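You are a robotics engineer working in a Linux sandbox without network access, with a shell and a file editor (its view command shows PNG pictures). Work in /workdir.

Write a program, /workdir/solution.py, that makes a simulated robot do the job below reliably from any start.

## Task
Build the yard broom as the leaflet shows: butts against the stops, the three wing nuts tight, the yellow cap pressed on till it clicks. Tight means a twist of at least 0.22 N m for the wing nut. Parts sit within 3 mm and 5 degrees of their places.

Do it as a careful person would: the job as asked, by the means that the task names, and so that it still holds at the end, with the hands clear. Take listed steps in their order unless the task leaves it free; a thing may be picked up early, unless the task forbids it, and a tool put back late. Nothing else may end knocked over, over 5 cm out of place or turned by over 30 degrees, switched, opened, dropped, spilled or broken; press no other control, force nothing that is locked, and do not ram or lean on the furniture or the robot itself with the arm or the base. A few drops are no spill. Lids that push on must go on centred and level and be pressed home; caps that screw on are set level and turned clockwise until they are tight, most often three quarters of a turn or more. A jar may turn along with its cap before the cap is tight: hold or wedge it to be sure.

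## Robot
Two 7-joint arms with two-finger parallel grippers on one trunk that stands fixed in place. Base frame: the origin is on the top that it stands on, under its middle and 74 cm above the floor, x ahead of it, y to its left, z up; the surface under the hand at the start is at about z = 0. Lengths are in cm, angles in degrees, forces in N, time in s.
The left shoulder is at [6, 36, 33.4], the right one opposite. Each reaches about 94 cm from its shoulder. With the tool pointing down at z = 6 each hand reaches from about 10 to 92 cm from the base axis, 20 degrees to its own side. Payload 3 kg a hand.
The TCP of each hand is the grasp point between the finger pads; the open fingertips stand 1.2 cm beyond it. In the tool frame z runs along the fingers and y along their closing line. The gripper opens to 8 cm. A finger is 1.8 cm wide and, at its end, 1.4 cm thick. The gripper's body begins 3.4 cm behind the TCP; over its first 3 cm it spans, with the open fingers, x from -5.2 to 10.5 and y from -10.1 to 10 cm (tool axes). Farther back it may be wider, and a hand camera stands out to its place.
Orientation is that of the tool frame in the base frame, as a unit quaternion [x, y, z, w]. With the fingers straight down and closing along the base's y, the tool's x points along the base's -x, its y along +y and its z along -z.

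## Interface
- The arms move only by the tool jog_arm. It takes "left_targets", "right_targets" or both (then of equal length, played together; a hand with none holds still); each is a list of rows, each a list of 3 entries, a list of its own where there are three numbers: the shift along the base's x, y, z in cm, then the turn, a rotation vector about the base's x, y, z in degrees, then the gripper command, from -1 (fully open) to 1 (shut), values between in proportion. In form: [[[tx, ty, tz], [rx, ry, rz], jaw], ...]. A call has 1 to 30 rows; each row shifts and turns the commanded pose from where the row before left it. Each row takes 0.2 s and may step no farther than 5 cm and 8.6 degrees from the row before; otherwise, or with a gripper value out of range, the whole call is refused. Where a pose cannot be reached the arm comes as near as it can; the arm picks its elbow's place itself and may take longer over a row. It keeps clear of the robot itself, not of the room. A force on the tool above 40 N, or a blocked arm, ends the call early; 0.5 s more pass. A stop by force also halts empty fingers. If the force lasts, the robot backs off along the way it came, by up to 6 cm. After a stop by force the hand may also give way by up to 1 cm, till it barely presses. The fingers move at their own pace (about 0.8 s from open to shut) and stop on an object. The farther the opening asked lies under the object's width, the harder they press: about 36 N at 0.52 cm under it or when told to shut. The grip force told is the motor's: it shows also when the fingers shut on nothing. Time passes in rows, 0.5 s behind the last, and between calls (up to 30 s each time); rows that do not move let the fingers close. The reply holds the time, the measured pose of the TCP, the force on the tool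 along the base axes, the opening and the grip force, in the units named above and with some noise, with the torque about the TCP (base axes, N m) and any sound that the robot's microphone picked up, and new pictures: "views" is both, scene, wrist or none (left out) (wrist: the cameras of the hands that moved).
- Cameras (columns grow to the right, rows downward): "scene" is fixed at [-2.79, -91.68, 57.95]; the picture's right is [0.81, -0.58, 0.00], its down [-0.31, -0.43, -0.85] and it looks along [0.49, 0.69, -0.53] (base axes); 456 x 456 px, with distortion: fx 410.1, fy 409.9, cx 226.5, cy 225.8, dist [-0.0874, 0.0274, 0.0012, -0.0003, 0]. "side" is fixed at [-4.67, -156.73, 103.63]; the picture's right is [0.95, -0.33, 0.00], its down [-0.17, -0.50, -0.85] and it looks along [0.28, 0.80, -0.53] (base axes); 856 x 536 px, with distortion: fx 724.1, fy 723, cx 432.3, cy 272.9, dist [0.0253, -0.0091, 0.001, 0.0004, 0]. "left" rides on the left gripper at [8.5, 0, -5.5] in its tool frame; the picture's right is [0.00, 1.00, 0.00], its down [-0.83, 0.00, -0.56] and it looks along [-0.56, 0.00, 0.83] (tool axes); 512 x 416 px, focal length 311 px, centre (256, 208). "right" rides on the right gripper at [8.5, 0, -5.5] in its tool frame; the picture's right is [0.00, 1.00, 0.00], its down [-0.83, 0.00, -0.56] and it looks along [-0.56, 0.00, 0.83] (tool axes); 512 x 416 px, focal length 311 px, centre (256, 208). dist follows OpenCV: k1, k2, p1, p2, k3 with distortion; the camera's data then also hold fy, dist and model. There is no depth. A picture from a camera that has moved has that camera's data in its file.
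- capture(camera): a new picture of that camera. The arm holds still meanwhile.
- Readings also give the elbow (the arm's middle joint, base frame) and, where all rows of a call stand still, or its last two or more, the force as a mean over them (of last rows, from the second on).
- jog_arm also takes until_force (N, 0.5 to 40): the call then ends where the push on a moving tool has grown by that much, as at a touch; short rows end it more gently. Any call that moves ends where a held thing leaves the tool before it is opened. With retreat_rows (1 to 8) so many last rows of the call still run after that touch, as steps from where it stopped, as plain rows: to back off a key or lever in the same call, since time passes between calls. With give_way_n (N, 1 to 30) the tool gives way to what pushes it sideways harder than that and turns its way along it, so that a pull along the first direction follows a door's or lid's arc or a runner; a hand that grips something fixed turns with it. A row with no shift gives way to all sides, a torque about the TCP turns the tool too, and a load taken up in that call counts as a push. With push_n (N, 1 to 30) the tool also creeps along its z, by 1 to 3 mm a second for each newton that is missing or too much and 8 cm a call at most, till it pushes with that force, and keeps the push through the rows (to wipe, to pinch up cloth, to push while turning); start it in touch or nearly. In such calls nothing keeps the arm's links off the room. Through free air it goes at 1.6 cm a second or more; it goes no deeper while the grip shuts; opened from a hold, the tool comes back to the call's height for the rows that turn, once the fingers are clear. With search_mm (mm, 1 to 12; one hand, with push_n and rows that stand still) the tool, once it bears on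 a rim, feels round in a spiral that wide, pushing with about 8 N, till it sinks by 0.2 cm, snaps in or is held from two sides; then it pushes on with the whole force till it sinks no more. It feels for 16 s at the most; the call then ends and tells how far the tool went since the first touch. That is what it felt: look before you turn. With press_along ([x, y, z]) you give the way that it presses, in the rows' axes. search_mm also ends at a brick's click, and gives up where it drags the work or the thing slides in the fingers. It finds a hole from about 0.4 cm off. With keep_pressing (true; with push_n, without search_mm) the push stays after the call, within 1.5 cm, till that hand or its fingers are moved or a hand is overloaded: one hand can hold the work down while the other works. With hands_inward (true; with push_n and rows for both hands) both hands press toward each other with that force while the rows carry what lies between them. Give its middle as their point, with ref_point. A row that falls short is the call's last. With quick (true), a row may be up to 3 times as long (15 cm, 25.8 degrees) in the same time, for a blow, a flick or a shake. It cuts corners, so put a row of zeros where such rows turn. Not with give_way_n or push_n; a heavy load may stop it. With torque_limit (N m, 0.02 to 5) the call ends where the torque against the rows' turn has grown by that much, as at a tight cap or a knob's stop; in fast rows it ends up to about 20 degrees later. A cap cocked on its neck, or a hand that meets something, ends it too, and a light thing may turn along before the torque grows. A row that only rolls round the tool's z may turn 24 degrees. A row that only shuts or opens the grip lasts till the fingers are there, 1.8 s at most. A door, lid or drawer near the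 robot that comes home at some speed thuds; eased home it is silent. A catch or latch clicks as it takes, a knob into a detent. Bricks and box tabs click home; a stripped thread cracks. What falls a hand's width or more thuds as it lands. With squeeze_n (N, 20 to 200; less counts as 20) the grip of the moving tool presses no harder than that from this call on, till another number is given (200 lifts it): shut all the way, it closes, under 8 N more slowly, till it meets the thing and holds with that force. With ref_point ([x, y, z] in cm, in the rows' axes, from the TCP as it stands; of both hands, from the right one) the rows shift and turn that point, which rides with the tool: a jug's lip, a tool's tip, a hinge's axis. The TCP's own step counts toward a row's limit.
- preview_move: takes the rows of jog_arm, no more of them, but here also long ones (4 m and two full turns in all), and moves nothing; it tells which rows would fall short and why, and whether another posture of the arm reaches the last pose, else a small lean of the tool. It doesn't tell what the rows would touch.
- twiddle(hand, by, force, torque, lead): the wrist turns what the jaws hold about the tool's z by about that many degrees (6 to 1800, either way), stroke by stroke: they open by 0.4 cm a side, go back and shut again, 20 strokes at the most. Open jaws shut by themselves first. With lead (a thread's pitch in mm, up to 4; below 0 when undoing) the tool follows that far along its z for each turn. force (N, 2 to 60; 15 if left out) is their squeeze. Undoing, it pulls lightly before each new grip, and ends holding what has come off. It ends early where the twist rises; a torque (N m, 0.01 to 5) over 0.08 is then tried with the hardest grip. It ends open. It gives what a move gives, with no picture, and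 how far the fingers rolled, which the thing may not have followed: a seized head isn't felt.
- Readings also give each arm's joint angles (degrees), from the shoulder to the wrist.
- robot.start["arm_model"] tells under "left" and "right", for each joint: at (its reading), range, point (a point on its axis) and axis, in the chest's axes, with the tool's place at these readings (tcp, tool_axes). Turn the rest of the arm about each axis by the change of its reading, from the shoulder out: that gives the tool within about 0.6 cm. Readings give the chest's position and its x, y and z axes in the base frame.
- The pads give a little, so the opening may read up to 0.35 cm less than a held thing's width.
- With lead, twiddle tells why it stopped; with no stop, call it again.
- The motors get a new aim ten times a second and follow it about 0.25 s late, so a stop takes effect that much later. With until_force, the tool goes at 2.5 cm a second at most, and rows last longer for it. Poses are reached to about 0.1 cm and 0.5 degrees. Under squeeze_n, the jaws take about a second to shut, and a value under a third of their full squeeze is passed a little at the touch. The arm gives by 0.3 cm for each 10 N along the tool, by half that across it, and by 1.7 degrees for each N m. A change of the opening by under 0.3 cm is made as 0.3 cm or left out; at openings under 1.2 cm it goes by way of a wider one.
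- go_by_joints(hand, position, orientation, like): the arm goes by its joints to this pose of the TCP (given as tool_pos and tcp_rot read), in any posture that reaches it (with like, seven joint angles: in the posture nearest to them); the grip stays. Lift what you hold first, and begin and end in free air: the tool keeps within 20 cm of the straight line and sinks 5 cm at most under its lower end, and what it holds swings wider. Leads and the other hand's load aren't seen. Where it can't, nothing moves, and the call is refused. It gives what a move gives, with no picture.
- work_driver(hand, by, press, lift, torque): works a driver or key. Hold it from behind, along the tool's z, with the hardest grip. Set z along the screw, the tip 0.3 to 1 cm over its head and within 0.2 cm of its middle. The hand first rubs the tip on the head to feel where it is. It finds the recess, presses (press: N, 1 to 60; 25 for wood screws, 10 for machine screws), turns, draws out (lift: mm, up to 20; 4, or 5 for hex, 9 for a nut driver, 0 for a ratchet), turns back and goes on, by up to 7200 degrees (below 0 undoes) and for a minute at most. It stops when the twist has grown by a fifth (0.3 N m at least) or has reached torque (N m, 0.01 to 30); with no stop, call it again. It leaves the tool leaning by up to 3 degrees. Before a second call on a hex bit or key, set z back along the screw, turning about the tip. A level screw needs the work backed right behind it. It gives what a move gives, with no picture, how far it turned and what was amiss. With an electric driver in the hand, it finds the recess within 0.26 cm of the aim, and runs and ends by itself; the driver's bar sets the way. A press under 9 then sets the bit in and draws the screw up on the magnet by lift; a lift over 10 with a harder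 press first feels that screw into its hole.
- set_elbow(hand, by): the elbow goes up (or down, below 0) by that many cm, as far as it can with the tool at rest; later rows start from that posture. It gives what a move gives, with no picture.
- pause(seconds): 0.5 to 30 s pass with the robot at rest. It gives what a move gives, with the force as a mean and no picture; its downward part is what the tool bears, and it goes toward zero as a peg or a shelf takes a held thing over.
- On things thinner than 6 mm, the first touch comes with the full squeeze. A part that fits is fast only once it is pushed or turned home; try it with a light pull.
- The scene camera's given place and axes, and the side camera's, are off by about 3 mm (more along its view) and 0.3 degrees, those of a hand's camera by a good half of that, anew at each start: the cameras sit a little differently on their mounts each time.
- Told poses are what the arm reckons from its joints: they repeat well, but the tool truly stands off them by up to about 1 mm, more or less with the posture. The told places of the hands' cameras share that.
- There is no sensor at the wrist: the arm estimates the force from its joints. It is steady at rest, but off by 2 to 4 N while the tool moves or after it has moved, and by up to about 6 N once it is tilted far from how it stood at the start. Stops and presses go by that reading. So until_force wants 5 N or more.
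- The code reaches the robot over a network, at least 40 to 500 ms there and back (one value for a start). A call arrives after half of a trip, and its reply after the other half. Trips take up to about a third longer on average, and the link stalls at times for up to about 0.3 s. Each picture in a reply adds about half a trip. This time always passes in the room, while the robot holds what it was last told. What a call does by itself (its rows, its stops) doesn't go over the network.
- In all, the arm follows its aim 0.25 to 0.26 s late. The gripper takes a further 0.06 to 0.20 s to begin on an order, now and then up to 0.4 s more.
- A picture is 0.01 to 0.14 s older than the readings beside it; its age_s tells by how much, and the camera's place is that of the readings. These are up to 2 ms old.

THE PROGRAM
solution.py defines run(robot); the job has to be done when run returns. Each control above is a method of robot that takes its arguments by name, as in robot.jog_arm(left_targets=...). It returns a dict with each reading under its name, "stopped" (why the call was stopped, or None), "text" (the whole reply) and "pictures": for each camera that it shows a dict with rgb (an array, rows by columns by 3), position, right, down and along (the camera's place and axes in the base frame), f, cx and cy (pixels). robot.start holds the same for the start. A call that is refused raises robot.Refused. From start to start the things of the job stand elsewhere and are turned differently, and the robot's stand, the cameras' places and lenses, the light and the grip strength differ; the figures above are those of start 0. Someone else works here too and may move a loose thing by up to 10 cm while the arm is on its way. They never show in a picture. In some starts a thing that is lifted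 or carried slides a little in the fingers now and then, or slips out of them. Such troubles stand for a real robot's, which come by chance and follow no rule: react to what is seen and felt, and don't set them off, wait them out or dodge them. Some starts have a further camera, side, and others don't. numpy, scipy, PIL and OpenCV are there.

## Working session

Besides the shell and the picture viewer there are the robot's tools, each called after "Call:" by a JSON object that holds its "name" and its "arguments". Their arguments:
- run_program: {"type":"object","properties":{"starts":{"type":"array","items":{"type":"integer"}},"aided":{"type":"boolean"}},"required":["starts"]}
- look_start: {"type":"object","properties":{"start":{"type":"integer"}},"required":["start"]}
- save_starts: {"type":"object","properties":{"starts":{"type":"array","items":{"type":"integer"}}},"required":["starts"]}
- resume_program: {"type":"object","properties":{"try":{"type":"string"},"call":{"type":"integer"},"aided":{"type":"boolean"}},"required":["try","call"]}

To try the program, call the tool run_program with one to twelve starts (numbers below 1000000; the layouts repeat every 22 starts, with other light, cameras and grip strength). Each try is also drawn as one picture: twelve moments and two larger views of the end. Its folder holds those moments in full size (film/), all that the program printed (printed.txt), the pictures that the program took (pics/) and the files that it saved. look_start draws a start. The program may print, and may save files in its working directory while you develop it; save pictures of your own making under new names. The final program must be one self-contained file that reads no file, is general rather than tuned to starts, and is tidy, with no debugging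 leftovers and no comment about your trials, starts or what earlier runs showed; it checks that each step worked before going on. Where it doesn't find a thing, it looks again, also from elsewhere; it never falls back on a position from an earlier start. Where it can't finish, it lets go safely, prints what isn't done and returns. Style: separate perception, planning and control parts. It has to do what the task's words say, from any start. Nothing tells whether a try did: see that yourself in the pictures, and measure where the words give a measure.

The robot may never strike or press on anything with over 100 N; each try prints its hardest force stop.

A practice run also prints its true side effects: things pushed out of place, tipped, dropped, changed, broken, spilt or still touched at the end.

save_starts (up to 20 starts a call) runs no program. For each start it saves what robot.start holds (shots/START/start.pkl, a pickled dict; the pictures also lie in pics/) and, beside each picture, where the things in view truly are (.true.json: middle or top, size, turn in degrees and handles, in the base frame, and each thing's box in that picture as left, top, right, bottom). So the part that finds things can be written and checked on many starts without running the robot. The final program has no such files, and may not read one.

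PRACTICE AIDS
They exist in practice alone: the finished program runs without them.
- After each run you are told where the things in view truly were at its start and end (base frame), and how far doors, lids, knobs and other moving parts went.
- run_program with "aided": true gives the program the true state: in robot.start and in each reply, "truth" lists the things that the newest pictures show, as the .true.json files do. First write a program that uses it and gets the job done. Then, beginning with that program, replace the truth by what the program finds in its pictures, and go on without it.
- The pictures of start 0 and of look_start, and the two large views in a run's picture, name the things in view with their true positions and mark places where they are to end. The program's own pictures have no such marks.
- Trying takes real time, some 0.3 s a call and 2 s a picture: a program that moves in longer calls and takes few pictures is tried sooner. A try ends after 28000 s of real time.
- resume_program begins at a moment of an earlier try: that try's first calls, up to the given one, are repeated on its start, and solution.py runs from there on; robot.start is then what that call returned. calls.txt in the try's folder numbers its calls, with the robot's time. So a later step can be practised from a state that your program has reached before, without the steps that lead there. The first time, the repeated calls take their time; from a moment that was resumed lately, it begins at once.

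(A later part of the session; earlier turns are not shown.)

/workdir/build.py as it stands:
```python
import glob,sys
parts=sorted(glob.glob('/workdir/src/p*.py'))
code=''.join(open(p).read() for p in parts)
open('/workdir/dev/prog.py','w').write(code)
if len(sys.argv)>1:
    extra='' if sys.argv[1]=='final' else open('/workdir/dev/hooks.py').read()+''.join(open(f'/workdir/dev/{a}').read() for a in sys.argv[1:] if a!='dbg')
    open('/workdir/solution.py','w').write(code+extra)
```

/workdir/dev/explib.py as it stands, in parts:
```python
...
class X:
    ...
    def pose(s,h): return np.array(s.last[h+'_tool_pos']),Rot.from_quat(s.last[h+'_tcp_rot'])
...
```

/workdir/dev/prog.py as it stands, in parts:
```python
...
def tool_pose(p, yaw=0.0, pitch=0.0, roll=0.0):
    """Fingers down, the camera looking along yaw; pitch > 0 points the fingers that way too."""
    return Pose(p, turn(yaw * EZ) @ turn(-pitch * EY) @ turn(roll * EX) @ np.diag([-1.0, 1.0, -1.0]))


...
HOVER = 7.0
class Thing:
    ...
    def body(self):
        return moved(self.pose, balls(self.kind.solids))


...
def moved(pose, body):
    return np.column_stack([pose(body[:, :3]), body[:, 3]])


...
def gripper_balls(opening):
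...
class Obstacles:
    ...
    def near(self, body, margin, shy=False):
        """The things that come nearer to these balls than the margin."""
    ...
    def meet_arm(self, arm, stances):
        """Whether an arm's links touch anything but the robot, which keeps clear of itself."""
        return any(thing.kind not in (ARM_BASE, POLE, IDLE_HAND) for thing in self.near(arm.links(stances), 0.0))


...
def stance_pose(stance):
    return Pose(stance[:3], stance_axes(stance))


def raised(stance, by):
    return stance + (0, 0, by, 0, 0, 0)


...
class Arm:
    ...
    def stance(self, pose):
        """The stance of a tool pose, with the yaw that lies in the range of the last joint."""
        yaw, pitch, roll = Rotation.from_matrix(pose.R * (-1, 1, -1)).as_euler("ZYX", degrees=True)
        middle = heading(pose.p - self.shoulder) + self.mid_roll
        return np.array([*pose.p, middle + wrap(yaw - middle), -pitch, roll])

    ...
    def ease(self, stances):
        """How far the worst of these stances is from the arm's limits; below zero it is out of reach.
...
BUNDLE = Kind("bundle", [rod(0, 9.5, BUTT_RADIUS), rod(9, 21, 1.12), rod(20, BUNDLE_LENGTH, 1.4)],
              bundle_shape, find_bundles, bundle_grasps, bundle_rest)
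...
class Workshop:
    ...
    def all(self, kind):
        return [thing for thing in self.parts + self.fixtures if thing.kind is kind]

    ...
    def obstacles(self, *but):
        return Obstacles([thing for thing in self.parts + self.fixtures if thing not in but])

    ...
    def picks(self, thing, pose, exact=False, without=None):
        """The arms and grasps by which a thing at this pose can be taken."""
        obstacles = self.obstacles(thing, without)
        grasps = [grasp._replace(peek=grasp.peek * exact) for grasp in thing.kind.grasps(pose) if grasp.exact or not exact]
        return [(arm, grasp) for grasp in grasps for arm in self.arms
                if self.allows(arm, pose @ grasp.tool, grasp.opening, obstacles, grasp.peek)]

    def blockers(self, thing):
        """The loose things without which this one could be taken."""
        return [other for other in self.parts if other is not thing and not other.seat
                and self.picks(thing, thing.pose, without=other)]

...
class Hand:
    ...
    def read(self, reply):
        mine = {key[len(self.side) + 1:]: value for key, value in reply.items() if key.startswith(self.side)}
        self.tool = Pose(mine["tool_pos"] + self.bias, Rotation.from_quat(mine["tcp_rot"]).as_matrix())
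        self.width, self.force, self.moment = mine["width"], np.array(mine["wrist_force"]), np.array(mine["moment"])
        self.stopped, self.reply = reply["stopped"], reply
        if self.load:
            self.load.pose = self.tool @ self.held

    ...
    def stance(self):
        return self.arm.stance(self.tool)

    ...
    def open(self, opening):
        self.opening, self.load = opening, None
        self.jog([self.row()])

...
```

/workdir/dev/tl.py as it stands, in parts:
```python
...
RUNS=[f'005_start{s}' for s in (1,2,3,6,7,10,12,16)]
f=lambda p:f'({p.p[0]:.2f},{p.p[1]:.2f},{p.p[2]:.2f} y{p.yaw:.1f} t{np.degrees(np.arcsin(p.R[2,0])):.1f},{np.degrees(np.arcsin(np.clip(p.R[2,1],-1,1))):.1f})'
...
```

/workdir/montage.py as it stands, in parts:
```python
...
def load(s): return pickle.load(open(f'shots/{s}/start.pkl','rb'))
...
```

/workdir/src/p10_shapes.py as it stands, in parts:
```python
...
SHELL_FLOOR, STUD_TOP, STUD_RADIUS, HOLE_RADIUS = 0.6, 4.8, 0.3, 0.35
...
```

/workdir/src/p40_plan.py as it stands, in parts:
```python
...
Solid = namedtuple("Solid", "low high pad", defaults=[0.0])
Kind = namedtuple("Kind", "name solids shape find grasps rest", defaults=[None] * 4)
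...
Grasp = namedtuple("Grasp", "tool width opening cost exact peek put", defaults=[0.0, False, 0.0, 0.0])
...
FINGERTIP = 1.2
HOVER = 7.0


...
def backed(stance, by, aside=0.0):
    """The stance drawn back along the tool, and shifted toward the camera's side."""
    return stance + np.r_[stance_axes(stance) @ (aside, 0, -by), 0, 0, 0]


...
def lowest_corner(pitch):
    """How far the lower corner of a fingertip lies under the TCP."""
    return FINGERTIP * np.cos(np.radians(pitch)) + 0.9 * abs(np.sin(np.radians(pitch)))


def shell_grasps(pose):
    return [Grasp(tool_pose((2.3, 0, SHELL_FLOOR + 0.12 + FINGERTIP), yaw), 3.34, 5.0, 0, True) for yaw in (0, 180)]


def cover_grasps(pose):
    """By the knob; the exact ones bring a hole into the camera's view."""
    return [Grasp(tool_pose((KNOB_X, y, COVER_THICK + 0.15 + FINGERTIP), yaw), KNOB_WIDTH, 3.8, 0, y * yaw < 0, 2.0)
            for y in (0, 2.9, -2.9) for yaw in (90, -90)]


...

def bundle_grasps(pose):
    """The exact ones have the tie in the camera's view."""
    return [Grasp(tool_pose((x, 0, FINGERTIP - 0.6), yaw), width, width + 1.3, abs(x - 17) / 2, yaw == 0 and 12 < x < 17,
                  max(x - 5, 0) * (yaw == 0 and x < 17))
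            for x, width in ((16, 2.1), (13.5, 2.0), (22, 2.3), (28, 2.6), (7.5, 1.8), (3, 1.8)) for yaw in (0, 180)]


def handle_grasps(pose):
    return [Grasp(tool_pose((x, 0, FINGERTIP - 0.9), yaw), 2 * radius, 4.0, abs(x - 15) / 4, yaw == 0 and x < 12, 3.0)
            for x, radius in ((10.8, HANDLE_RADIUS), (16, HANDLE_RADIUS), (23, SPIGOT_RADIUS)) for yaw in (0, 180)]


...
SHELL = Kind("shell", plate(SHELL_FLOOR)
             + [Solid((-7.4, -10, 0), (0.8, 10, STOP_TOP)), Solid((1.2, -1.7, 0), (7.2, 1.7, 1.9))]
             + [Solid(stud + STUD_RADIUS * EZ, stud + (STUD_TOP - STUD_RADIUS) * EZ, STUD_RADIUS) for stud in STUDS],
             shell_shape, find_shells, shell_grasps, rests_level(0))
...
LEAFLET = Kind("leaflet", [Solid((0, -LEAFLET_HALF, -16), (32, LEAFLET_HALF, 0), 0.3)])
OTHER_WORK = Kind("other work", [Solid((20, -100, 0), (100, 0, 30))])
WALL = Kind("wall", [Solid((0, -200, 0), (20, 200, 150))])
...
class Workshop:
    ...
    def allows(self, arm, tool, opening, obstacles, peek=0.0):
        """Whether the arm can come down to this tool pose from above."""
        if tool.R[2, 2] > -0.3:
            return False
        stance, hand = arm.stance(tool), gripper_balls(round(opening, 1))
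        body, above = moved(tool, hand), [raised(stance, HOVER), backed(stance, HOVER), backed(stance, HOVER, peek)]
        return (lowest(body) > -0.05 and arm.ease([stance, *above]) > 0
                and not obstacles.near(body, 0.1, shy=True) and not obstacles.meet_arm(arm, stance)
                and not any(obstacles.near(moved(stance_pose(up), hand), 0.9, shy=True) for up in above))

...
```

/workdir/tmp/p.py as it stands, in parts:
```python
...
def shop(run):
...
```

```bash
cd /workdir && cat dev/e3.py dev/e4.py dev/e6.py dev/show.py dev/tl.py tmp/n.py tmp/p.py; ls runs start0/pics
```

```text
def seats(job,hand):
    w=job.shop; sh=w.one(SHELL)
    v=job.look_down(sh.pose((-2.5,0,0)),22,hand); job.refit(sh,[v])
    for x in sorted([b for b in w.all(BUNDLE) if b.fitted],key=lambda b:b.k):
        x.pose=sh.pose@slot(x.k); f=fit_pose(bundle_shape,x.pose,[v],(0.5,0.3,0.05,0,0.2,1),(9,6,4,3,2,1.5))
        log('SEAT',x.k,fp((sh.pose@slot(x.k)).inv()@f.pose),round(f.share,2))
def lay(job,b,k,gap=0.5):
    w=job.shop; sh=w.one(SHELL)
    way=job.prepare(b,[sh.pose@slot(k).shifted(1.8*EZ)]); hand=job.take(b,way.arm,way.grasp)
    def at(g): return hand.arm.stance(sh.pose@slot(k)@Pose((g,0,0.95),turn(-3*EY))@hand.held.inv())
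    job.bring(hand,raised(at(gap),5))
    job.check_load(hand)
    hand.move(raised(at(gap),1.5)); hand.settle(raised(at(gap),1.5))
    log('touch',hand.sink(at(gap)[2],6,0.5))
    hand.open(hand.width+0.9); b.pose=sh.pose@slot(k); b.fitted=True; b.k=k
    hand.move(raised(hand.stance,5))
    seats(job,hand)
def run(robot):
    job=load_state(robot,'014_start2','b1'); w=job.shop; sh=w.one(SHELL)
    try:
        w.parts+=[Thing(NUT,lying_nut((50.8,17,1.5),90)),Thing(NUT,Pose.flat(50.2,25.1,0.8,0))]
        lay(job,w.loose(BUNDLE)[0],0); save_state(job,'b0')
        arm,g=w.picks(sh,sh.pose)[0]; hand=job.hand(arm); hand.opening=g.opening
        goal=arm.stance(sh.pose@g.tool); job.bring(hand,raised(goal,HOVER),[goal]); job.refit(sh,[hand.look()])
        goal=arm.stance(sh.pose@g.tool); hand.move(raised(goal,3)); hand.settle(raised(goal,3)); hand.sink(goal[2]); hand.shut()
        hand.feel(-1.0*sh.pose.R[:,0],15,0.2); hand.open(g.opening); sh.pose=sh.pose@Pose(-1.0*EX); hand.move(raised(hand.stance,HOVER))
        seats(job,hand); save_state(job,'butts')
    except Exception: traceback.print_exc(file=_log); traceback.print_exc()
def thread(job,thing,seats,rise,studs,past=1.0):
    w=job.shop; sh=w.one(SHELL)
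    way=job.prepare(thing,[sh.pose@s for s in seats]); hand=job.hand(way.arm); seat=sh.pose.inv()@way.target
    log('way',way.arm.side,way.arm.stance(thing.pose@way.grasp.tool),way.arm.stance(way.target@way.grasp.tool))
    hand.opening=8.0
    goal=way.arm.stance(way.target@way.grasp.tool)
    job.bring(hand,raised(goal,rise+4)); job.refit(sh,[hand.look()])
    job.take(thing,way.arm,way.grasp)
    at=lambda h: hand.arm.stance((sh.pose@seat).shifted(h*EZ)@hand.held.inv())
    job.bring(hand,at(rise+2.0)); job.check_load(hand)
    hand.move(at(rise+0.5)); job.check_load(hand); log('aim',at(rise+0.35))
    hand.settle(at(rise+0.35),0.045,hand.held(seat.inv()(studs+STUD_TOP*EZ-rise*EZ)))
    log('met',hand.sink(at(rise-past)[2],6,0.15))
    job.check_load(hand)
    return hand,seat,at
def run(robot):
    job=load_state(robot,'018_start2','handle'); w=job.shop; sh=w.one(SHELL)
    try:
        for t,seat,rise,studs in ((w.one(COVER),Pose((0,0,2.7)),2.1,STUDS),):
            hand,seat,at=thread(job,t,[seat],rise,studs)
            log('met',hand.sink(at(0.0)[2],6,0.2)); log('z',t.pose.p[2])
            hand.open(hand.width+1.0); t.pose=sh.pose@seat; t.fitted=True
            hand.move(raised(hand.stance,6)); v=hand.look(); job.refit(t,[v],(0.3,0.3,0.3,1,1,1)); job.refit(sh,[v])
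            save_state(job,t.kind.name)
    except Exception: traceback.print_exc(file=_log); traceback.print_exc()
def stud_shape(eye):
    return flanks(-0.9*EZ,-0.1*EZ,STUD_RADIUS,STUD_RADIUS,eye,5,"any")+[arc((0,0,0),0.2,16,"any")]
def over(job,hand,stud,yaw):
    sh=job.shop.one(SHELL); top=sh.pose(stud+STUD_TOP*EZ)
    goal=np.r_[top,yaw,0,0]; job.bring(hand,backed(goal,3.5,-6.5)); v=hand.look()
    g,=search_pose(stud_shape,[Pose(top)],[v],level_shifts(0.4,0.04))
    f=fit_pose(stud_shape,g,[v],(0.3,0.3,0.01,0,0,0),(3,2,1.5)); log('stud',top,f.pose.p,f.share); return f.pose.p
def run(robot):
    job=load_state(robot,'020_start2','cover'); w=job.shop; sh=w.one(SHELL)
    try:
        tray=w.one(TRAY); W=[Thing(WASHER,tray.pose@Pose(p)) for p in WASHERS_ON_TRAY]; w.parts+=W
        N=w.all(NUT); N[2].pose=Pose.flat(50.38,25.25,0.8,2); N[1].pose=lying_nut((51,17,1.5),108)
        wa,stud=W[0],STUDS[1]
        way=job.prepare(wa,[sh.pose@Pose.flat(*stud[:2],3.7,y) for y in range(0,360,30)]); hand=job.hand(way.arm)
        yaw=way.arm.stance(way.target@way.grasp.tool)[3]; top=over(job,hand,stud,yaw)
        job.take(wa,way.arm,way.grasp); job.see_load(hand)
        at=lambda h: hand.arm.stance(Pose(top+(h+0.2)*EZ,way.target.R)@hand.held.inv())
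        job.bring(hand,at(2.0)); job.see_load(hand)
        hand.move(at(0.3)); hand.settle(at(0.25),0.04,[hand.held.p]); log('met',hand.sink(at(-1.0)[2],6,0.15)); hand.look()
        hand.open(3.0); wa.pose=Pose(top-1.3*EZ); wa.fitted=True; hand.move(raised(hand.stance,3)); hand.look()
        save_state(job,'washer')
        n=N[2]
        way=job.prepare(n,[Pose(top,turn(y*EZ)) for y in range(0,360,30)]); hand=job.hand(way.arm)
        yaw=way.arm.stance(way.target@way.grasp.tool)[3]; top=over(job,hand,stud,yaw)
        job.take(n,way.arm,way.grasp); job.see_load(hand)
        at=lambda h: hand.arm.stance(Pose(top+h*EZ,way.target.R)@hand.held.inv())
        job.bring(hand,at(2.0)); job.see_load(hand)
        hand.move(at(0.3)); hand.settle(at(0.25),0.04,[hand.held.p]); log('met',hand.sink(at(-0.6)[2],5,0.05),at(0)); hand.look()
        save_state(job,'nut_on')
        hand.jog([hand.row(spin=-15*EZ)]*12,push_n=4); log(hand.reply['text'][:600]); hand.look()
        for k in range(3):
            hand.open(4.6); hand.jog([hand.row(spin=22.5*EZ)]*8); hand.look(); hand.shut()
            hand.jog([hand.row(spin=-15*EZ)]*12,push_n=4,torque_limit=0.2)
        hand.open(4.6); hand.move(backed(hand.stance,3)); hand.look()
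    except Exception: traceback.print_exc(file=_log); traceback.print_exc()
import sys; sys.path.insert(0,'/workdir/dev')
from tl import *
ims=[]
for n in sys.argv[2:]:
    im=raw(V(sys.argv[1],int(n))).copy(); cv2.putText(im,n,(5,20),0,0.7,(255,255,0),2); ims.append(im)
mont(ims,min(len(ims),3 if len(ims)!=4 else 2))
import sys; sys.path.insert(0,'/workdir/dev')
from prog import *
import prog, pickle, glob, time
from vis import L, mont
np.set_printoptions(precision=3,suppress=True,linewidth=200)
def draw(view,items,sc=1,box=None,gain=1.0):
    im=np.clip(view.rgb*gain,0,255).astype(np.uint8)
    im[view.clear==0]//=2
    if sc!=1: im=cv2.resize(im,None,fx=sc,fy=sc,interpolation=cv2.INTER_CUBIC)
    for k,(shape,pose) in enumerate(items):
        pts=gather(shape(pose.inv()(view.eye.p)))[0]
        for u,v in view.project(pose(pts)):
            if abs(u)<3000 and abs(v)<3000:
                if sc>1: cv2.circle(im,(int((u+.5)*sc),int((v+.5)*sc)),1,[(255,0,0),(0,255,0),(255,0,255)][k%3],-1)
                elif 0<=u<511 and 0<=v<415: im[int(v+.5),int(u+.5)]=[(255,0,0),(0,255,0),(255,0,255)][k%3]
    if box is not None:
        b=[max(int(x*sc),0) for x in box]; im=im[b[1]:b[3],b[0]:b[2]]
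    return im
def around(view,p,r): 
    u,v=view.project(p); u=np.clip(u,r,512-r); v=np.clip(v,r,416-r); return (u-r,v-r,u+r,v+r)
def survey_views(run):
    Ps=[L(run,f'sv{k}') for k in range(8)]; cams={h:Camera() for h in('left','right')}
    for h in cams: calibrate(cams[h],[P for P in Ps if P['hand']==h],8.0)
    return [View(P,cams[P['hand']],8.0) for P in Ps]
RUNS=[f'005_start{s}' for s in (1,2,3,6,7,10,12,16)]
f=lambda p:f'({p.p[0]:.2f},{p.p[1]:.2f},{p.p[2]:.2f} y{p.yaw:.1f} t{np.degrees(np.arcsin(p.R[2,0])):.1f},{np.degrees(np.arcsin(np.clip(p.R[2,1],-1,1))):.1f})'
_c={}
def closeup(name,run='004_start0'):
    P=L(run,name); h=P['hand']
    if (run,h) not in _c:
        c=Camera(); calibrate(c,[pickle.load(open(f'/workdir/shots/{run.split("start")[1]}/start.pkl','rb'))['pictures'][h]],8.0); _c[run,h]=c
    return View(P,_c[run,h],P['width'])
def V(run,n):
    run=glob.glob(f'/workdir/runs/{run}*')[0]; P=pickle.load(open(f'{run}/v{n:04d}.pkl','rb'))
    c=Camera(); c.offset=Pose(*P['offset']); c.gains=P['gains']; v=View(P,c,P['width']); v.truth=P.get('truth'); return v
def raw(v,gain=1.0): return np.clip(v.rgb*gain,0,255).astype(np.uint8)
import sys; sys.path.insert(0,'/workdir/dev')
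from tl import *
def model(run):
    Vs=survey_views(run)
    st=pickle.load(open(f'/workdir/shots/{run.split("start")[1]}/start.pkl','rb'))
    w=Workshop([Arm(s,st['arm_model'][s],st['chest position']) for s in('left','right')])
    for k in (SHELL,COVER,BUNDLE,HANDLE,GRIP,CAP,BAR): w.parts+=[Thing(k,p) for p in k.find(Vs)]
    w.fixtures+=[Thing(TRAY,find_trays(Vs)[0]),Thing(LEAFLET,find_leaflets(Vs)[0]@Pose(R=turn(-LEAFLET_LEAN*EY)))]
    w.parts+=[Thing(WASHER,w.one(TRAY).pose@Pose(p)) for p in WASHERS_ON_TRAY]
    wy=find_wall(Vs,w.one(COVER).pose.p[1]+5); w.fixtures.append(Thing(WALL,Pose.flat(0,wy,0,90)))
    w.fixtures.append(Thing(OTHER_WORK,Pose((0,min(b.pose(35*EX)[1] for b in w.all(BUNDLE))-3,0))))
    return Vs,w
if __name__=='__main__':
  ims=[]
  for run in RUNS:
    Vs,w=model(run); t=time.time()
    O=w.obstacles(w.one(TRAY),w.one(LEAFLET)); L_=w.one(LEAFLET).pose
    def vacant(P):
        q=L_.inv()(P*(1,1,0))
        return (O.clearances(P[:,:2])>1.2)&~((q[:,0]>-0.5)&(np.abs(q[:,1])<23))&(P[:,0]>8)
    S=find_specks(Vs,vacant); print(run,[tuple(np.round(s[:2],1).tolist()) for s in S],round(time.time()-t,1))
    top=TopView(Vs,1.0,0.2); 
    im=np.dstack([top.mean(lambda v:v.rgb[...,c]) for c in range(3)]); im=np.clip(im*1.3,0,255).astype(np.uint8).copy()
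    o=top.points[0,0]
    for k,s in enumerate(S):
        u,v=((s-o)[:2]/0.2).astype(int); cv2.circle(im,(u,v),12,(255,0,0) if k<3 else (255,255,0),1); cv2.putText(im,str(k),(u+12,v),0,0.5,(255,255,0),1)
    y0=w.one(TRAY).pose.p[1]; a=int((y0-45-o[1])/0.2); ims.append(im[max(a,0):a+440,int((10-o[0])/0.2):int((80-o[0])/0.2)])
  mont(ims,4)
import sys; sys.path.insert(0,'/workdir/dev'); sys.path.insert(0,'/workdir/tmp')
from tl import *
from n import model
import os
def shop(run):
    fn=f'/workdir/tmp/shop_{run}.pkl'
    if not os.path.exists(fn):
        Vs,w=model(run); S=find_specks(Vs,w.vacant)
        pickle.dump(([(t.kind.name,t.pose.p,t.pose.R) for t in w.parts],[(t.kind.name,t.pose.p,t.pose.R) for t in w.fixtures],S),open(fn,'wb'))
    P,F,S=pickle.load(open(fn,'rb')); K={k.name:k for k in vars(prog).values() if isinstance(k,Kind)}
    st=pickle.load(open(f'/workdir/shots/{run.split("start")[1]}/start.pkl','rb'))
    w=Workshop([Arm(s,st['arm_model'][s],st['chest position']) for s in('left','right')])
    w.parts=[Thing(K[n],Pose(p,R)) for n,p,R in P]; w.fixtures=[Thing(K[n],Pose(p,R)) for n,p,R in F]
    return w,S
if __name__=='__main__':
  for run in RUNS:
    w,S=shop(run); t=time.time(); w.choose_site()
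    print(run,[tuple(np.round(s[:2]).tolist()) for s in S]); print('   site',f(w.site),w.site_costs([w.site]),'tray',f(w.one(TRAY).pose),round(time.time()-t,1),'shell',f(w.one(SHELL).pose))
    print('   picks',{k.name:[len(w.picks(t,t.pose)) for t in w.all(k)] for k in (SHELL,COVER,BAR,HANDLE,GRIP,CAP,BUNDLE,WASHER)})
runs:
003_start0
004_start0
005_start1
005_start10
005_start12
005_start16
005_start2
005_start3
005_start6
005_start7
006_start0
007_start3
008_start2
009_start2
010_start2
011_start2
012_start2
013_start2
014_start2
015_start2
016_start2
017_start2
018_start2
019_start2
020_start2
021_start2

start0/pics:
000_left.json
000_left.png
000_right.json
000_right.png
000_scene.json
000_scene.png
000_side.json
000_side.png
```

View /workdir/start0/pics/000_side.png

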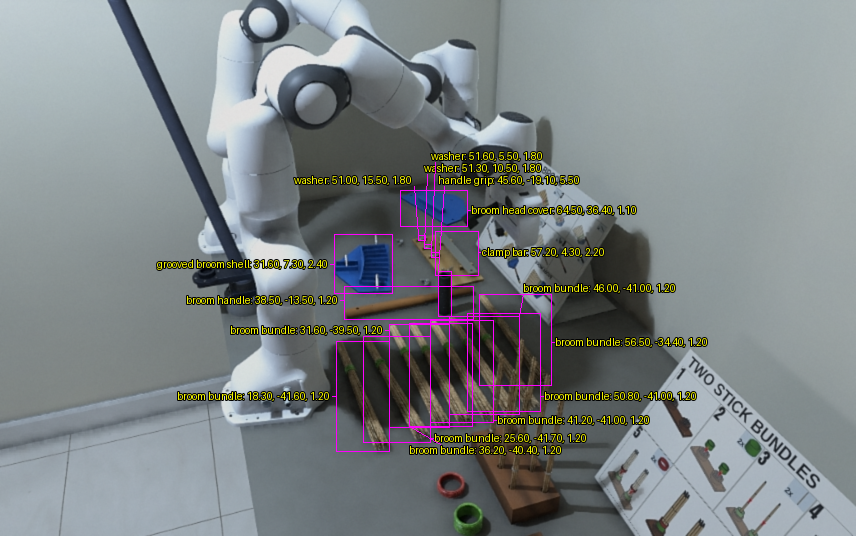

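```bash
cd /workdir && ls runs/021_start2 | head -40; cat runs/021_start2/log.txt | cut -c1-220 | tail -50; ls tmp | head -80
```

```text
calls.txt
ck.txt
ck_nut_on.pkl
ck_washer.pkl
film
film.png
log.txt
pics
printed.txt
solution.py
v0412.pkl
v0415.pkl
v0420.pkl
v0423.pkl
v0428.pkl
v0431.pkl
v0434.pkl
v0437.pkl
v0442.pkl
v0445.pkl
v0450.pkl
v0452.pkl
v0455.pkl
v0460.pkl
v0465.pkl
v0470.pkl
  #442 585.2 L1 [50.29 25.2   9.11] [1.8 0.  0.2] F[-0.1  0.6 -0.6] Mz-0.12 w1.35 e-3 {'views': 'wrist'}  
in hand wing nut [-0.13  0.01  0.02] [-0.03  0.44  0.11] 0.56 78
  #444 586.9 L5 [45.44 17.77  8.23] [-0.5  0.  -0.3] F[0.4 0.9 0. ] Mz0.04 w1.35 e-2   
  #445 587.7 L1 [45.46 17.79  8.23] [-0.5  0.  -0.3] F[ 0.5  0.9 -0.1] Mz0.06 w1.35 e-2 {'views': 'wrist'}  
in hand wing nut [ 0.04  0.01 -0.01] [0.01 0.31 0.22] 0.65 79
  #446 588.7 L1 [45.49 17.83  6.43] [ 0.1 -0.2  0.2] F[-1.7  0.7 -1.3] Mz0.03 w1.35 e-3   
  #447 590.2 L5 [45.41 17.77  6.54] [ 0.1  0.3 -0. ] F[-0.6  0.5 -1.1] Mz0.11 w1.35 e-3   
  #448 591.8 L5 [45.45 17.85  6.38] [ 0.1 -0.  -0.2] F[-0.8  0.9 -0.3] Mz0.1 w1.35 e-3   
  #449 593.4 L16 [45.42 17.86  6.19] [ 0.1 -0.  -0.2] F[-0.2  0.5  0.5] Mz-0.02 w1.35 e-3 {'until_force': 5} stopped in row 6 (left hand): the force on the tool changed by as much as was asked; the commanded pose now lie
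met True [45.56 17.86  6.2   0.   -0.    0.  ]
  #450 594.2 L1 [45.42 17.86  6.19] [ 0.1 -0.  -0.2] F[-0.1  0.5  0.7] Mz-0.02 w1.35 e-3 {'views': 'wrist'}  
== checkpoint nut_on at call 450
  #451 597.2 L12 [45.51 17.87  6.16] [179.8   0.   -0.1] F[0.7 3.1 3. ] Mz0.12 w1.35 e4 {'push_n': 4}  
clock: 597.2
left_tool_pos: [45.51, 17.87, 6.16]
left_tcp_rot: [1.0, -0.002, 0.0, -0.001]
left_wrist_force: [0.7, 3.1, 3.0]
left_moment: [-0.13, -0.02, 0.12]
left_width: 1.35
left_grip_force: 25.8
left_joint angles: [0.4, 17.0, 20.3, 148.2, -20.7, 16.9, -140.5]
left_elbow: [22.6, 33.01, 61.4]
right_tool_pos: [26.58, -60.45, 41.93]
right_tcp_rot: [0.421, 0.907, -0.004, 0.001]
right_wrist_force: [1.3, -0.4, 1.5]
right_moment: [0.16, 0.03, -0.03]
right_width: 3.32
right_grip_force: 0.0
right_joint angles: [-8.8, -52.5, -29.3, 144.0, -23.3, 84.9, 24.3]
right_elbow: [-15.11, -36.81, 58.41]
left joi
  #452 597.9 L1 [45.5  17.84  6.16] [179.5  -0.2  -0.1] F[0.4 3.1 2.8] Mz0.05 w1.35 e4 {'views': 'wrist'}  
  #453 599.5 L1 [45.49 17.83  6.16] [179.4  -0.2  -0.1] F[-0.4  1.5 -1.4] Mz0.04 w4.64 e4   
  #454 601.7 L8 [45.5  17.83  5.96] [ 0.1 -0.3 -0.2] F[-0.7 -0.6 -0.4] Mz-0.13 w4.64 e-3   
  #455 602.4 L1 [45.49 17.84  5.94] [-0.2 -0.3 -0.2] F[-0.9 -0.7 -0.6] Mz-0.11 w4.64 e-3 {'views': 'wrist'}  
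  #456 603.8 L1 [45.49 17.84  5.94] [-0.2 -0.3 -0.2] F[-0.6 -0.7 -0.4] Mz-0.12 w0.49 e-3   
  #457 604.9 L12 [45.49 17.9   5.84] [-20.7  -0.3  -0.1] F[-2.3  0.2  1.2] Mz0.25 w0.46 e-2 {'push_n': 4, 'torque_limit': 0.2} stopped in row 3 (left hand): the torque grew by the amount asked; the commanded pose is now 
  #458 606.1 L1 [45.51 17.91  5.84] [-21.1  -0.3  -0.1] F[-0.3  1.   1.2] Mz0.14 w4.64 e-2   
  #459 609.1 L8 [45.51 17.9   5.85] [146.1  -0.3   0. ] F[-0.1  1.5 -1.8] Mz0.0 w4.64 e-28   
  #460 609.8 L1 [45.52 17.88  5.86] [146.1  -0.1  -0. ] F[-0.2  1.2 -1.9] Mz-0.04 w4.64 e-28 {'views': 'wrist'}  
  #461 611.2 L1 [45.52 17.87  5.85] [146.1  -0.1  -0. ] F[-0.5  0.7 -1.7] Mz-0.04 w0.46 e-28   
  #462 612.3 L12 [45.59 17.97  5.8 ] [129.2  -0.3   0. ] F[-1.5  0.3  0.1] Mz0.0 w0.46 e-28 {'push_n': 4, 'torque_limit': 0.2} stopped in row 3 (left hand): the torque grew by the amount asked; the commanded pose is now 
  #463 613.9 L1 [45.63 18.    5.8 ] [129.2  -0.3  -0.1] F[ 0.6  0.7 -0.4] Mz-0.09 w4.62 e-28   
  #464 614.7 L8 [45.62 18.    5.8 ] [146.6  -0.3  -0.1] F[-1.5  0.5 -0.6] Mz-0.07 w4.62 e-28   
  #465 615.4 L1 [45.62 18.02  5.8 ] [146.4  -0.3   0. ] F[-1.7  0.5 -0.7] Mz-0.08 w4.62 e-28 {'views': 'wrist'}  
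  #466 616.8 L1 [45.62 18.02  5.79] [146.4  -0.3   0. ] F[-1.3  0.7 -0.5] Mz-0.08 w0.46 e-28   
  #467 617.8 L12 [45.59 17.99  5.77] [133.7  -0.5  -0.1] F[-1.9 -2.  -1.4] Mz0.07 w0.51 e-28 {'push_n': 4, 'torque_limit': 0.2} stopped in row 3 (left hand): the torque grew by the amount asked; the commanded pose is now
  #468 619.5 L1 [45.69 18.03  5.77] [133.7  -0.5  -0.1] F[-0.8 -0.7 -2.2] Mz-0.02 w4.59 e-28   
  #469 620.2 L1 [45.66 18.    8.83] [133.6  -0.4  -0. ] F[-1.   0.9 -2.3] Mz0.0 w4.59 e-28   
  #470 621.0 L1 [45.66 18.02  8.79] [133.7  -0.5  -0.1] F[-0.8  0.9 -2. ] Mz0.03 w4.59 e-28 {'views': 'wrist'}  
a.py
b.py
c.py
d.py
e.py
m.png
m1.png
m2.png
n.py
p.py
shop_005_start1.pkl
shop_005_start10.pkl
shop_005_start12.pkl
shop_005_start16.pkl
shop_005_start2.pkl
shop_005_start3.pkl
shop_005_start6.pkl
shop_005_start7.pkl
```

```bash
cd /workdir && python3 build.py && cat > tmp/q.py <<'EOF'
import sys; sys.path.insert(0,'/workdir/dev'); sys.path.insert(0,'/workdir/tmp')
from tl import *
from p import shop
def why(w,t):
    O=w.obstacles(t); out=[]
    for g in t.kind.grasps(t.pose):
        for arm in w.arms:
            tool=t.pose@g.tool; s=arm.stance(tool); hand=gripper_balls(round(g.opening,1))
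            e=[arm.ease(s),arm.ease(raised(s,3)),arm.ease(raised(s,HOVER))]
            if e[0]>-4: out.append((arm.side,np.round(s,0).tolist(),np.round(e,1).tolist(),[x.kind.name for x in O.near(moved(tool,hand),0.1,True)],[x.kind.name for x in O.near(moved(stance_pose(raised(s,7)),hand),0.9,True)],O.meet_arm(arm,s)))
    return out
for run in RUNS:
    w,S=shop(run)
    for t in w.parts:
        if not w.picks(t,t.pose):
            print(run,t.kind.name,f(t.pose),'blockers',[b.kind.name for b in w.blockers(t)])
            for o in why(w,t)[:5]: print('    ',o)
EOF
python3 tmp/q.py
```

```text
005_start1 shell (31.49,47.07,0.02 y158.4 t0.0,0.0) blockers []
     ('left', [29.0, 48.0, 2.0, -22.0, -0.0, 0.0], [-0.3, -1.7, -3.0], [], [], False)
005_start1 cap (38.49,20.00,1.40 y7.8 t0.0,0.0) blockers ['bundle']
     ('left', [40.0, 20.0, 2.0, 8.0, -0.0, 0.0], [7.2, 7.2, 7.2], ['bundle'], [], False)
     ('right', [40.0, 20.0, 2.0, 8.0, -0.0, 0.0], [7.2, 7.2, 7.2], ['bundle'], [], False)
     ('left', [40.0, 20.0, 2.0, -172.0, -0.0, 0.0], [7.2, 7.2, 7.2], ['bundle'], [], False)
     ('right', [40.0, 20.0, 2.0, 188.0, -0.0, 0.0], [7.2, 7.2, 7.2], ['bundle'], [], False)
005_start3 cap (36.12,22.55,1.40 y170.5 t0.0,0.0) blockers ['handle']
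     ('left', [35.0, 23.0, 2.0, -189.0, -0.0, 0.0], [4.7, 3.6, 2.5], ['handle'], [], False)
     ('right', [35.0, 23.0, 2.0, 171.0, -0.0, 0.0], [7.2, 7.2, 7.2], ['handle'], [], False)
     ('left', [35.0, 23.0, 2.0, -9.0, -0.0, 0.0], [4.7, 3.6, 2.5], ['handle'], [], False)
     ('right', [35.0, 23.0, 2.0, -9.0, -0.0, 0.0], [7.2, 7.2, 7.2], ['handle'], [], False)
005_start6 bundle (24.61,-23.93,0.90 y-87.3 t1.0,0.0) blockers []
     ('left', [25.0, -40.0, 2.0, -87.0, 1.0, 0.0], [-0.5, -0.1, 0.2], ['robot'], ['robot'], False)
     ('left', [25.0, -40.0, 2.0, -267.0, -1.0, -0.0], [-0.5, -0.1, 0.2], ['robot'], ['robot'], False)
     ('left', [25.0, -37.0, 2.0, -87.0, 1.0, 0.0], [1.9, 2.3, 2.7], ['robot'], ['robot'], False)
     ('left', [25.0, -37.0, 2.0, -267.0, -1.0, -0.0], [1.9, 2.3, 2.7], ['robot'], ['robot'], False)
     ('right', [26.0, -46.0, 2.0, -87.0, 1.0, 0.0], [-3.8, -5.6, -7.2], [], [], False)
005_start6 bundle (15.91,-20.56,0.90 y-85.8 t1.0,-0.0) blockers []
     ('left', [17.0, -37.0, 2.0, -86.0, 1.0, -0.0], [4.4, 4.8, 5.2], ['robot'], ['robot'], False)
     ('left', [17.0, -37.0, 2.0, -266.0, -1.0, 0.0], [4.4, 4.6, 4.6], ['robot'], ['robot'], False)
     ('left', [17.0, -34.0, 2.0, -86.0, 1.0, -0.0], [6.8, 7.1, 7.1], ['robot'], ['robot'], False)
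     ('left', [17.0, -34.0, 2.0, -266.0, -1.0, 0.0], [4.6, 4.6, 4.6], ['robot'], ['robot'], False)
     ('left', [18.0, -42.0, 2.0, -86.0, 1.0, -0.0], [-1.5, -1.1, -0.8], ['robot'], ['robot'], False)
005_start12 bundle (21.02,-27.64,0.90 y-95.5 t1.0,-0.0) blockers []
     ('left', [19.0, -44.0, 2.0, -96.0, 1.0, -0.0], [-2.9, -2.5, -2.2], ['robot'], ['robot'], False)
     ('left', [19.0, -44.0, 2.0, -276.0, -1.0, 0.0], [-2.9, -2.5, -2.2], ['robot'], ['robot'], False)
     ('left', [20.0, -41.0, 2.0, -96.0, 1.0, -0.0], [-0.5, -0.1, 0.2], ['robot'], ['robot'], False)
     ('left', [20.0, -41.0, 2.0, -276.0, -1.0, 0.0], [-0.5, -0.1, 0.2], ['robot'], ['robot'], False)
     ('right', [18.0, -55.0, 2.0, -96.0, 1.0, -0.0], [-3.1, -4.8, -6.3], [], [], False)
005_start16 shell (32.32,43.20,-0.00 y-54.4 t0.0,0.0) blockers []
     ('left', [34.0, 41.0, 2.0, -54.0, -0.0, 0.0], [1.4, 0.1, -1.1], [], [], False)
     ('left', [34.0, 41.0, 2.0, 126.0, -0.0, 0.0], [-0.4, -0.4, -1.1], [], [], False)
```

```bash
cd /workdir && cat > tmp/q2.py <<'EOF'
import sys; sys.path.insert(0,'/workdir/dev'); sys.path.insert(0,'/workdir/tmp')
from tl import *
from p import shop
def gap(O,body):
    r={}
    for n,t in enumerate(O.things):
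        outside=np.maximum(np.abs((body[:,:3]-O.centres[n])@O.axes[n])-O.halves[n],0)
        g=np.min(np.linalg.norm(outside,axis=1)-body[:,3])-O.pads[n]
        if g<4.5: r[t.kind.name]=round(min(r.get(t.kind.name,9),g),1)
    return r
for run in RUNS:
    w,S=shop(run)
    print(run,sorted([tuple(np.round([*b.pose.p[:2],b.pose.yaw]).astype(int).tolist()) for b in w.all(BUNDLE)]))
    for t in w.all(BUNDLE):
        if not w.picks(t,t.pose):
            print('  ',t.kind.name,f(t.pose)); O=w.obstacles(t)
            for x,arm in ((1.5,0),(3,0),(7.5,0),(28,1),(33,1)):
              for yaw in (0,180):
                arm_=w.arms[arm]; tool=t.pose@tool_pose((x,0,0.6),yaw); s=arm_.stance(tool); hand=gripper_balls(3.1)
                print('     ',x,arm_.side,np.round(s[:4]),np.round([arm_.ease(s),arm_.ease(raised(s,7))],1),gap(O,moved(tool,hand)))
EOF
python3 tmp/q2.py; grep -n "robot" runs/00[67]*/printed.txt | head; cat runs/007_start3/printed.txt | head -60
```

```text
005_start1 [(17, 15, -107), (25, 12, -91), (31, 17, -90), (36, 17, -90), (41, 17, -90), (46, 16, -90), (51, 16, -90), (61, 17, -94)]
005_start2 [(8, 4, -67), (27, -4, -90), (32, -4, -91), (36, -4, -90), (41, -4, -91), (46, -4, -91), (51, -4, -91), (59, 1, -85)]
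005_start3 [(17, 12, -91), (26, 7, -92), (32, 6, -90), (36, 6, -90), (41, 6, -90), (46, 7, -89), (51, 7, -89), (58, 6, -94)]
005_start6 [(16, -21, -86), (25, -24, -87), (32, -23, -90), (36, -23, -90), (41, -23, -90), (46, -23, -90), (51, -24, -91), (60, -17, -88)]
   bundle (24.61,-23.93,0.90 y-87.3 t1.0,0.0)
      1.5 left [ 25. -25.   2. -87.] [7.1 7.1] {'bundle': np.float64(2.9), 'grip': np.float64(0.6), 'robot': np.float64(4.4)}
      1.5 left [  25.  -25.    2. -267.] [2.1 2.1] {'bundle': np.float64(2.9), 'grip': np.float64(1.3), 'robot': np.float64(4.4)}
      3 left [ 25. -27.   2. -87.] [7.1 7.1] {'bundle': np.float64(2.8), 'grip': np.float64(0.2), 'robot': np.float64(3.5)}
      3 left [  25.  -27.    2. -267.] [2.2 2.2] {'bundle': np.float64(2.8), 'grip': np.float64(2.6), 'robot': np.float64(3.5)}
      7.5 left [ 25. -31.   2. -87.] [7.1 7.1] {'bundle': np.float64(2.6), 'grip': np.float64(2.2), 'robot': np.float64(1.8)}
      7.5 left [  25.  -31.    2. -267.] [2.5 2.5] {'bundle': np.float64(2.6), 'robot': np.float64(1.8)}
      28 right [ 26. -52.   2. -87.] [-1.1 -3.9] {'bundle': np.float64(1.3), 'other work': np.float64(4.2)}
      28 right [ 26. -52.   2.  93.] [-1.1 -3.9] {'bundle': np.float64(1.3), 'other work': np.float64(-1.0)}
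      33 right [ 26. -57.   2. -87.] [ 1.9 -0.5] {'bundle': np.float64(1.0), 'other work': np.float64(-0.7)}
      33 right [ 26. -57.   2.  93.] [ 1.9 -0.5] {'bundle': np.float64(1.0), 'other work': np.float64(-1.8)}
   bundle (15.91,-20.56,0.90 y-85.8 t1.0,-0.0)
      1.5 left [ 16. -22.   2. -86.] [7.1 7.1] {'bundle': np.float64(3.4), 'handle': np.float64(4.1), 'grip': np.float64(0.9), 'robot': np.float64(2.9)}
      1.5 left [  16.  -22.    2. -266.] [4.3 4.3] {'bundle': np.float64(3.4), 'grip': np.float64(0.9), 'robot': np.float64(2.4)}
      3 left [ 16. -24.   2. -86.] [7.1 7.1] {'bundle': np.float64(3.2), 'handle': np.float64(4.4), 'grip': np.float64(1.8), 'robot': np.float64(1.5)}
      3 left [  16.  -24.    2. -266.] [4.4 4.4] {'bundle': np.float64(3.2), 'grip': np.float64(1.8), 'robot': np.float64(1.5)}
      7.5 left [ 16. -28.   2. -86.] [7.1 7.1] {'bundle': np.float64(3.2), 'robot': np.float64(-2.8)}
      7.5 left [  16.  -28.    2. -266.] [4.5 4.5] {'bundle': np.float64(3.2), 'robot': np.float64(-2.8)}
      28 right [ 18. -48.   2. -86.] [ -7.2 -11.7] {'bundle': np.float64(2.7), 'robot': np.float64(2.4)}
      28 right [ 18. -48.   2.  94.] [ -7.2 -11.7] {'bundle': np.float64(2.7), 'robot': np.float64(2.8), 'other work': np.float64(2.7)}
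      33 right [ 18. -53.   2. -86.] [-4.5 -8. ] {'bundle': np.float64(2.7), 'other work': np.float64(2.8)}
      33 right [ 18. -53.   2.  94.] [-4.5 -8. ] {'bundle': np.float64(2.7), 'other work': np.float64(-0.9)}
005_start7 [(19, -10, -92), (24, -12, -88), (32, -14, -90), (36, -14, -90), (41, -14, -90), (46, -14, -89), (51, -14, -90), (59, -17, -85)]
005_start10 [(22, -13, -93), (27, -13, -90), (32, -13, -90), (37, -14, -90), (41, -14, -90), (46, -14, -90), (51, -14, -90), (56, -14, -90)]
005_start12 [(21, -28, -96), (27, -25, -91), (32, -24, -90), (36, -24, -90), (41, -21, -89), (46, -24, -90), (51, -24, -90), (60, -18, -90)]
   bundle (21.02,-27.64,0.90 y-95.5 t1.0,-0.0)
      1.5 left [ 21. -29.   2. -96.] [7.1 7.1] {'bundle': np.float64(1.8), 'robot': np.float64(-0.3)}
      1.5 left [  21.  -29.    2. -276.] [1.1 1.1] {'bundle': np.float64(1.8), 'robot': np.float64(-0.3)}
      3 left [ 21. -31.   2. -96.] [7.1 7.1] {'bundle': np.float64(1.9), 'robot': np.float64(-1.4)}
      3 left [  21.  -31.    2. -276.] [1.2 1.2] {'bundle': np.float64(1.9), 'robot': np.float64(-1.4)}
      7.5 left [ 20. -35.   2. -96.] [5.1 6. ] {'bundle': np.float64(2.0), 'robot': np.float64(-3.4)}
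      7.5 left [  20.  -35.    2. -276.] [1.5 1.5] {'bundle': np.float64(2.0), 'robot': np.float64(-3.4)}
      28 right [ 18. -55.   2. -96.] [-3.1 -6.3] {'bundle': np.float64(2.6), 'other work': np.float64(4.4)}
      28 right [ 18. -55.   2.  84.] [-3.1 -6.3] {'bundle': np.float64(2.6), 'other work': np.float64(0.9)}
      33 right [ 18. -60.   2. -96.] [ 0.2 -2.3] {'bundle': np.float64(2.6), 'other work': np.float64(-0.3)}
      33 right [ 18. -60.   2.  84.] [ 0.2 -2.3] {'bundle': np.float64(2.6), 'other work': np.float64(-0.3)}
005_start16 [(11, 18, -86), (21, 16, -87), (28, 16, -84), (36, 17, -89), (41, 17, -89), (46, 17, -89), (51, 17, -89), (58, 22, -85)]
```

```bash
cd /workdir && python3 - <<'EOF'
import re
p='src/p40_plan.py'; s=open(p).read()
a=s.index('def shell_grasps'); b=s.index('def cover_grasps')
s=s[:a]+'''def leaning(x, tips, pitches, width, opening, cost, exact=False):
    """Grasps across a thing's x axis, the fingertips at the height tips, for where an upright hand has no room."""
    return [Grasp(tool_pose((x, 0, tips + lowest_corner(pitch)), yaw, pitch), width, opening, cost + abs(pitch) / 10,
                  exact, put=pitch) for pitch in pitches for yaw in (0, 180)]


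def shell_grasps(pose):
    """By the walls of the handle's channel."""
    return (leaning(2.3, SHELL_FLOOR + 0.12, [0], 3.34, 5.0, 0, True)
            + [grasp for x in (2.5, 5.9) for grasp in leaning(x, SHELL_FLOOR + 0.08, (-18, -10, 10, 18), 3.34, 5.0, 2 * x, True)])


'''+s[b:]
a=s.index('def bundle_grasps'); b=s.index('def handle_grasps')
s=s[:a]+'''def bundle_grasps(pose):
    """The exact ones have the tie in the camera's view."""
    upright = [Grasp(tool_pose((x, 0, FINGERTIP - 0.6), yaw), width, width + 1.3, abs(x - 17) / 2,
                     yaw == 0 and 12 < x < 17, max(x - 5, 0) * (yaw == 0 and x < 17))
               for x, width in ((16, 2.1), (13.5, 2.0), (22, 2.3), (28, 2.6), (7.5, 1.8), (3, 1.8)) for yaw in (0, 180)]
    return upright + [grasp for x, radius in ((1.2, 0.9), (4, 0.9), (25, 1.23), (29, 1.33))
                      for grasp in leaning(x, 0.1 - radius, (-32, -18, 18, 32), 2 * radius, 2 * radius + 1.3, abs(x - 17) / 2)]


'''+s[b:]
s=s.replace("above = moved(tool, hand), [raised(stance, HOVER), backed(stance, HOVER), backed(stance, HOVER, peek)]","above = moved(tool, hand), [backed(stance, HOVER), backed(stance, HOVER, peek)]")
s=s.replace("arm.ease([stance, *above]) > 0","arm.ease([stance, raised(stance, LIFT), *above]) > 0")
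s=s.replace("HOVER = 7.0\n","LIFT, HOVER = 3.0, 7.0\n")
s=s.replace('OTHER_WORK = Kind("other work", [Solid((20, -100, 0), (100, 0, 30))])','OTHER_WORK = Kind("other work", [Solid((12, -100, 0), (100, -2, 5)), Solid((31, -100, 0), (100, 0, 30))])')
open(p,'w').write(s)
EOF
python3 build.py; cat > tmp/q3.py <<'EOF'
import sys; sys.path.insert(0,'/workdir/dev'); sys.path.insert(0,'/workdir/tmp')
from tl import *
from p import shop
for run in RUNS:
    w,S=shop(run)
    for t in w.all(SHELL)+[b for b in w.all(BUNDLE) if b.pose.p[0]<28]:
        P=w.picks(t,t.pose); P.sort(key=lambda p:p[1].cost)
        if not P or P[0][1].cost>3: print(run,t.kind.name,f(t.pose),[(a.side,round(g.tool.p[0],1),g.put,round(a.ease(a.stance(t.pose@g.tool)),1)) for a,g in P[:4]], [] if P else [b.kind.name for b in w.blockers(t)])
EOF
python3 tmp/q3.py; python3 - <<'EOF'
import json,glob
for s in range(22):
    T={}
    for fn in glob.glob(f'/workdir/shots/{s}/pics/*.true.json'):
        d=json.load(open(fn)); d=d if isinstance(d,list) else d.get('things',d)
        for t in d: T[t['name'],str(t.get('middle',t.get('top')))]=t
    if s==0: print(list(T.values())[0]); print(sorted({k[0] for k in T}))
EOF
```

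```text
005_start1 shell (31.49,47.07,0.02 y158.4 t0.0,0.0) [('left', np.float64(2.5), -10, np.float64(1.4)), ('left', np.float64(2.5), -18, np.float64(3.3))] []
005_start1 bundle (17.47,15.13,0.90 y-107.1 t1.0,-0.0) [('right', np.float64(7.5), 0.0, np.float64(7.0)), ('right', np.float64(7.5), 0.0, np.float64(7.1)), ('right', np.float64(3.0), 0.0, np.float64(6.9)), ('right', np.float64(3.0), 0.0, np.float64(7.1))] []
005_start6 bundle (24.61,-23.93,0.90 y-87.3 t1.0,0.0) [('left', np.float64(4.0), 18, np.float64(5.5))] []
005_start6 bundle (15.91,-20.56,0.90 y-85.8 t1.0,-0.0) [('left', np.float64(1.2), -18, np.float64(3.8)), ('left', np.float64(1.2), 18, np.float64(6.5))] []
005_start7 bundle (19.16,-9.70,0.89 y-92.0 t1.0,-0.0) [('left', np.float64(7.5), 0.0, np.float64(7.1)), ('left', np.float64(7.5), 0.0, np.float64(1.8))] []
005_start10 bundle (21.88,-13.43,0.90 y-92.8 t1.0,-0.0) [('left', np.float64(7.5), 0.0, np.float64(7.1)), ('left', np.float64(7.5), 0.0, np.float64(1.2)), ('left', np.float64(3.0), 0.0, np.float64(7.1)), ('left', np.float64(3.0), 0.0, np.float64(0.8))] []
005_start12 bundle (26.59,-24.76,0.90 y-90.7 t1.0,0.0) [('right', np.float64(25.0), -18, np.float64(1.4)), ('right', np.float64(25.0), 18, np.float64(1.4)), ('left', np.float64(3.0), 0.0, np.float64(7.1)), ('left', np.float64(3.0), 0.0, np.float64(1.0))] []
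005_start12 bundle (21.02,-27.64,0.90 y-95.5 t1.0,-0.0) [('right', np.float64(25.0), -32, np.float64(2.4)), ('right', np.float64(25.0), 32, np.float64(2.4)), ('right', np.float64(29.0), -18, np.float64(1.9)), ('right', np.float64(29.0), -32, np.float64(2.9))] []
005_start16 shell (32.32,43.20,-0.00 y-54.4 t0.0,0.0) [('left', np.float64(2.5), -10, np.float64(2.7)), ('left', np.float64(2.5), -18, np.float64(2.3)), ('left', np.float64(5.9), -10, np.float64(4.4)), ('left', np.float64(5.9), -18, np.float64(2.6))] []
005_start16 bundle (10.99,17.72,0.90 y-85.6 t1.0,0.0) [('right', np.float64(7.5), 0.0, np.float64(2.9)), ('right', np.float64(7.5), 0.0, np.float64(7.1)), ('left', np.float64(28.0), 0.0, np.float64(7.2)), ('left', np.float64(28.0), 0.0, np.float64(4.6))] []
{'name': 'grooved broom shell', 'centre': [31.6, 7.3, 2.4], 'size': [14.8, 24.0, 4.8], 'yaw': 165.0, 'tilt': 0, 'foot_top_z': [0.0, 4.8]}
['broom bundle', 'broom handle', 'broom head cover', 'clamp bar', 'grooved broom shell', 'handle grip', 'washer']
```

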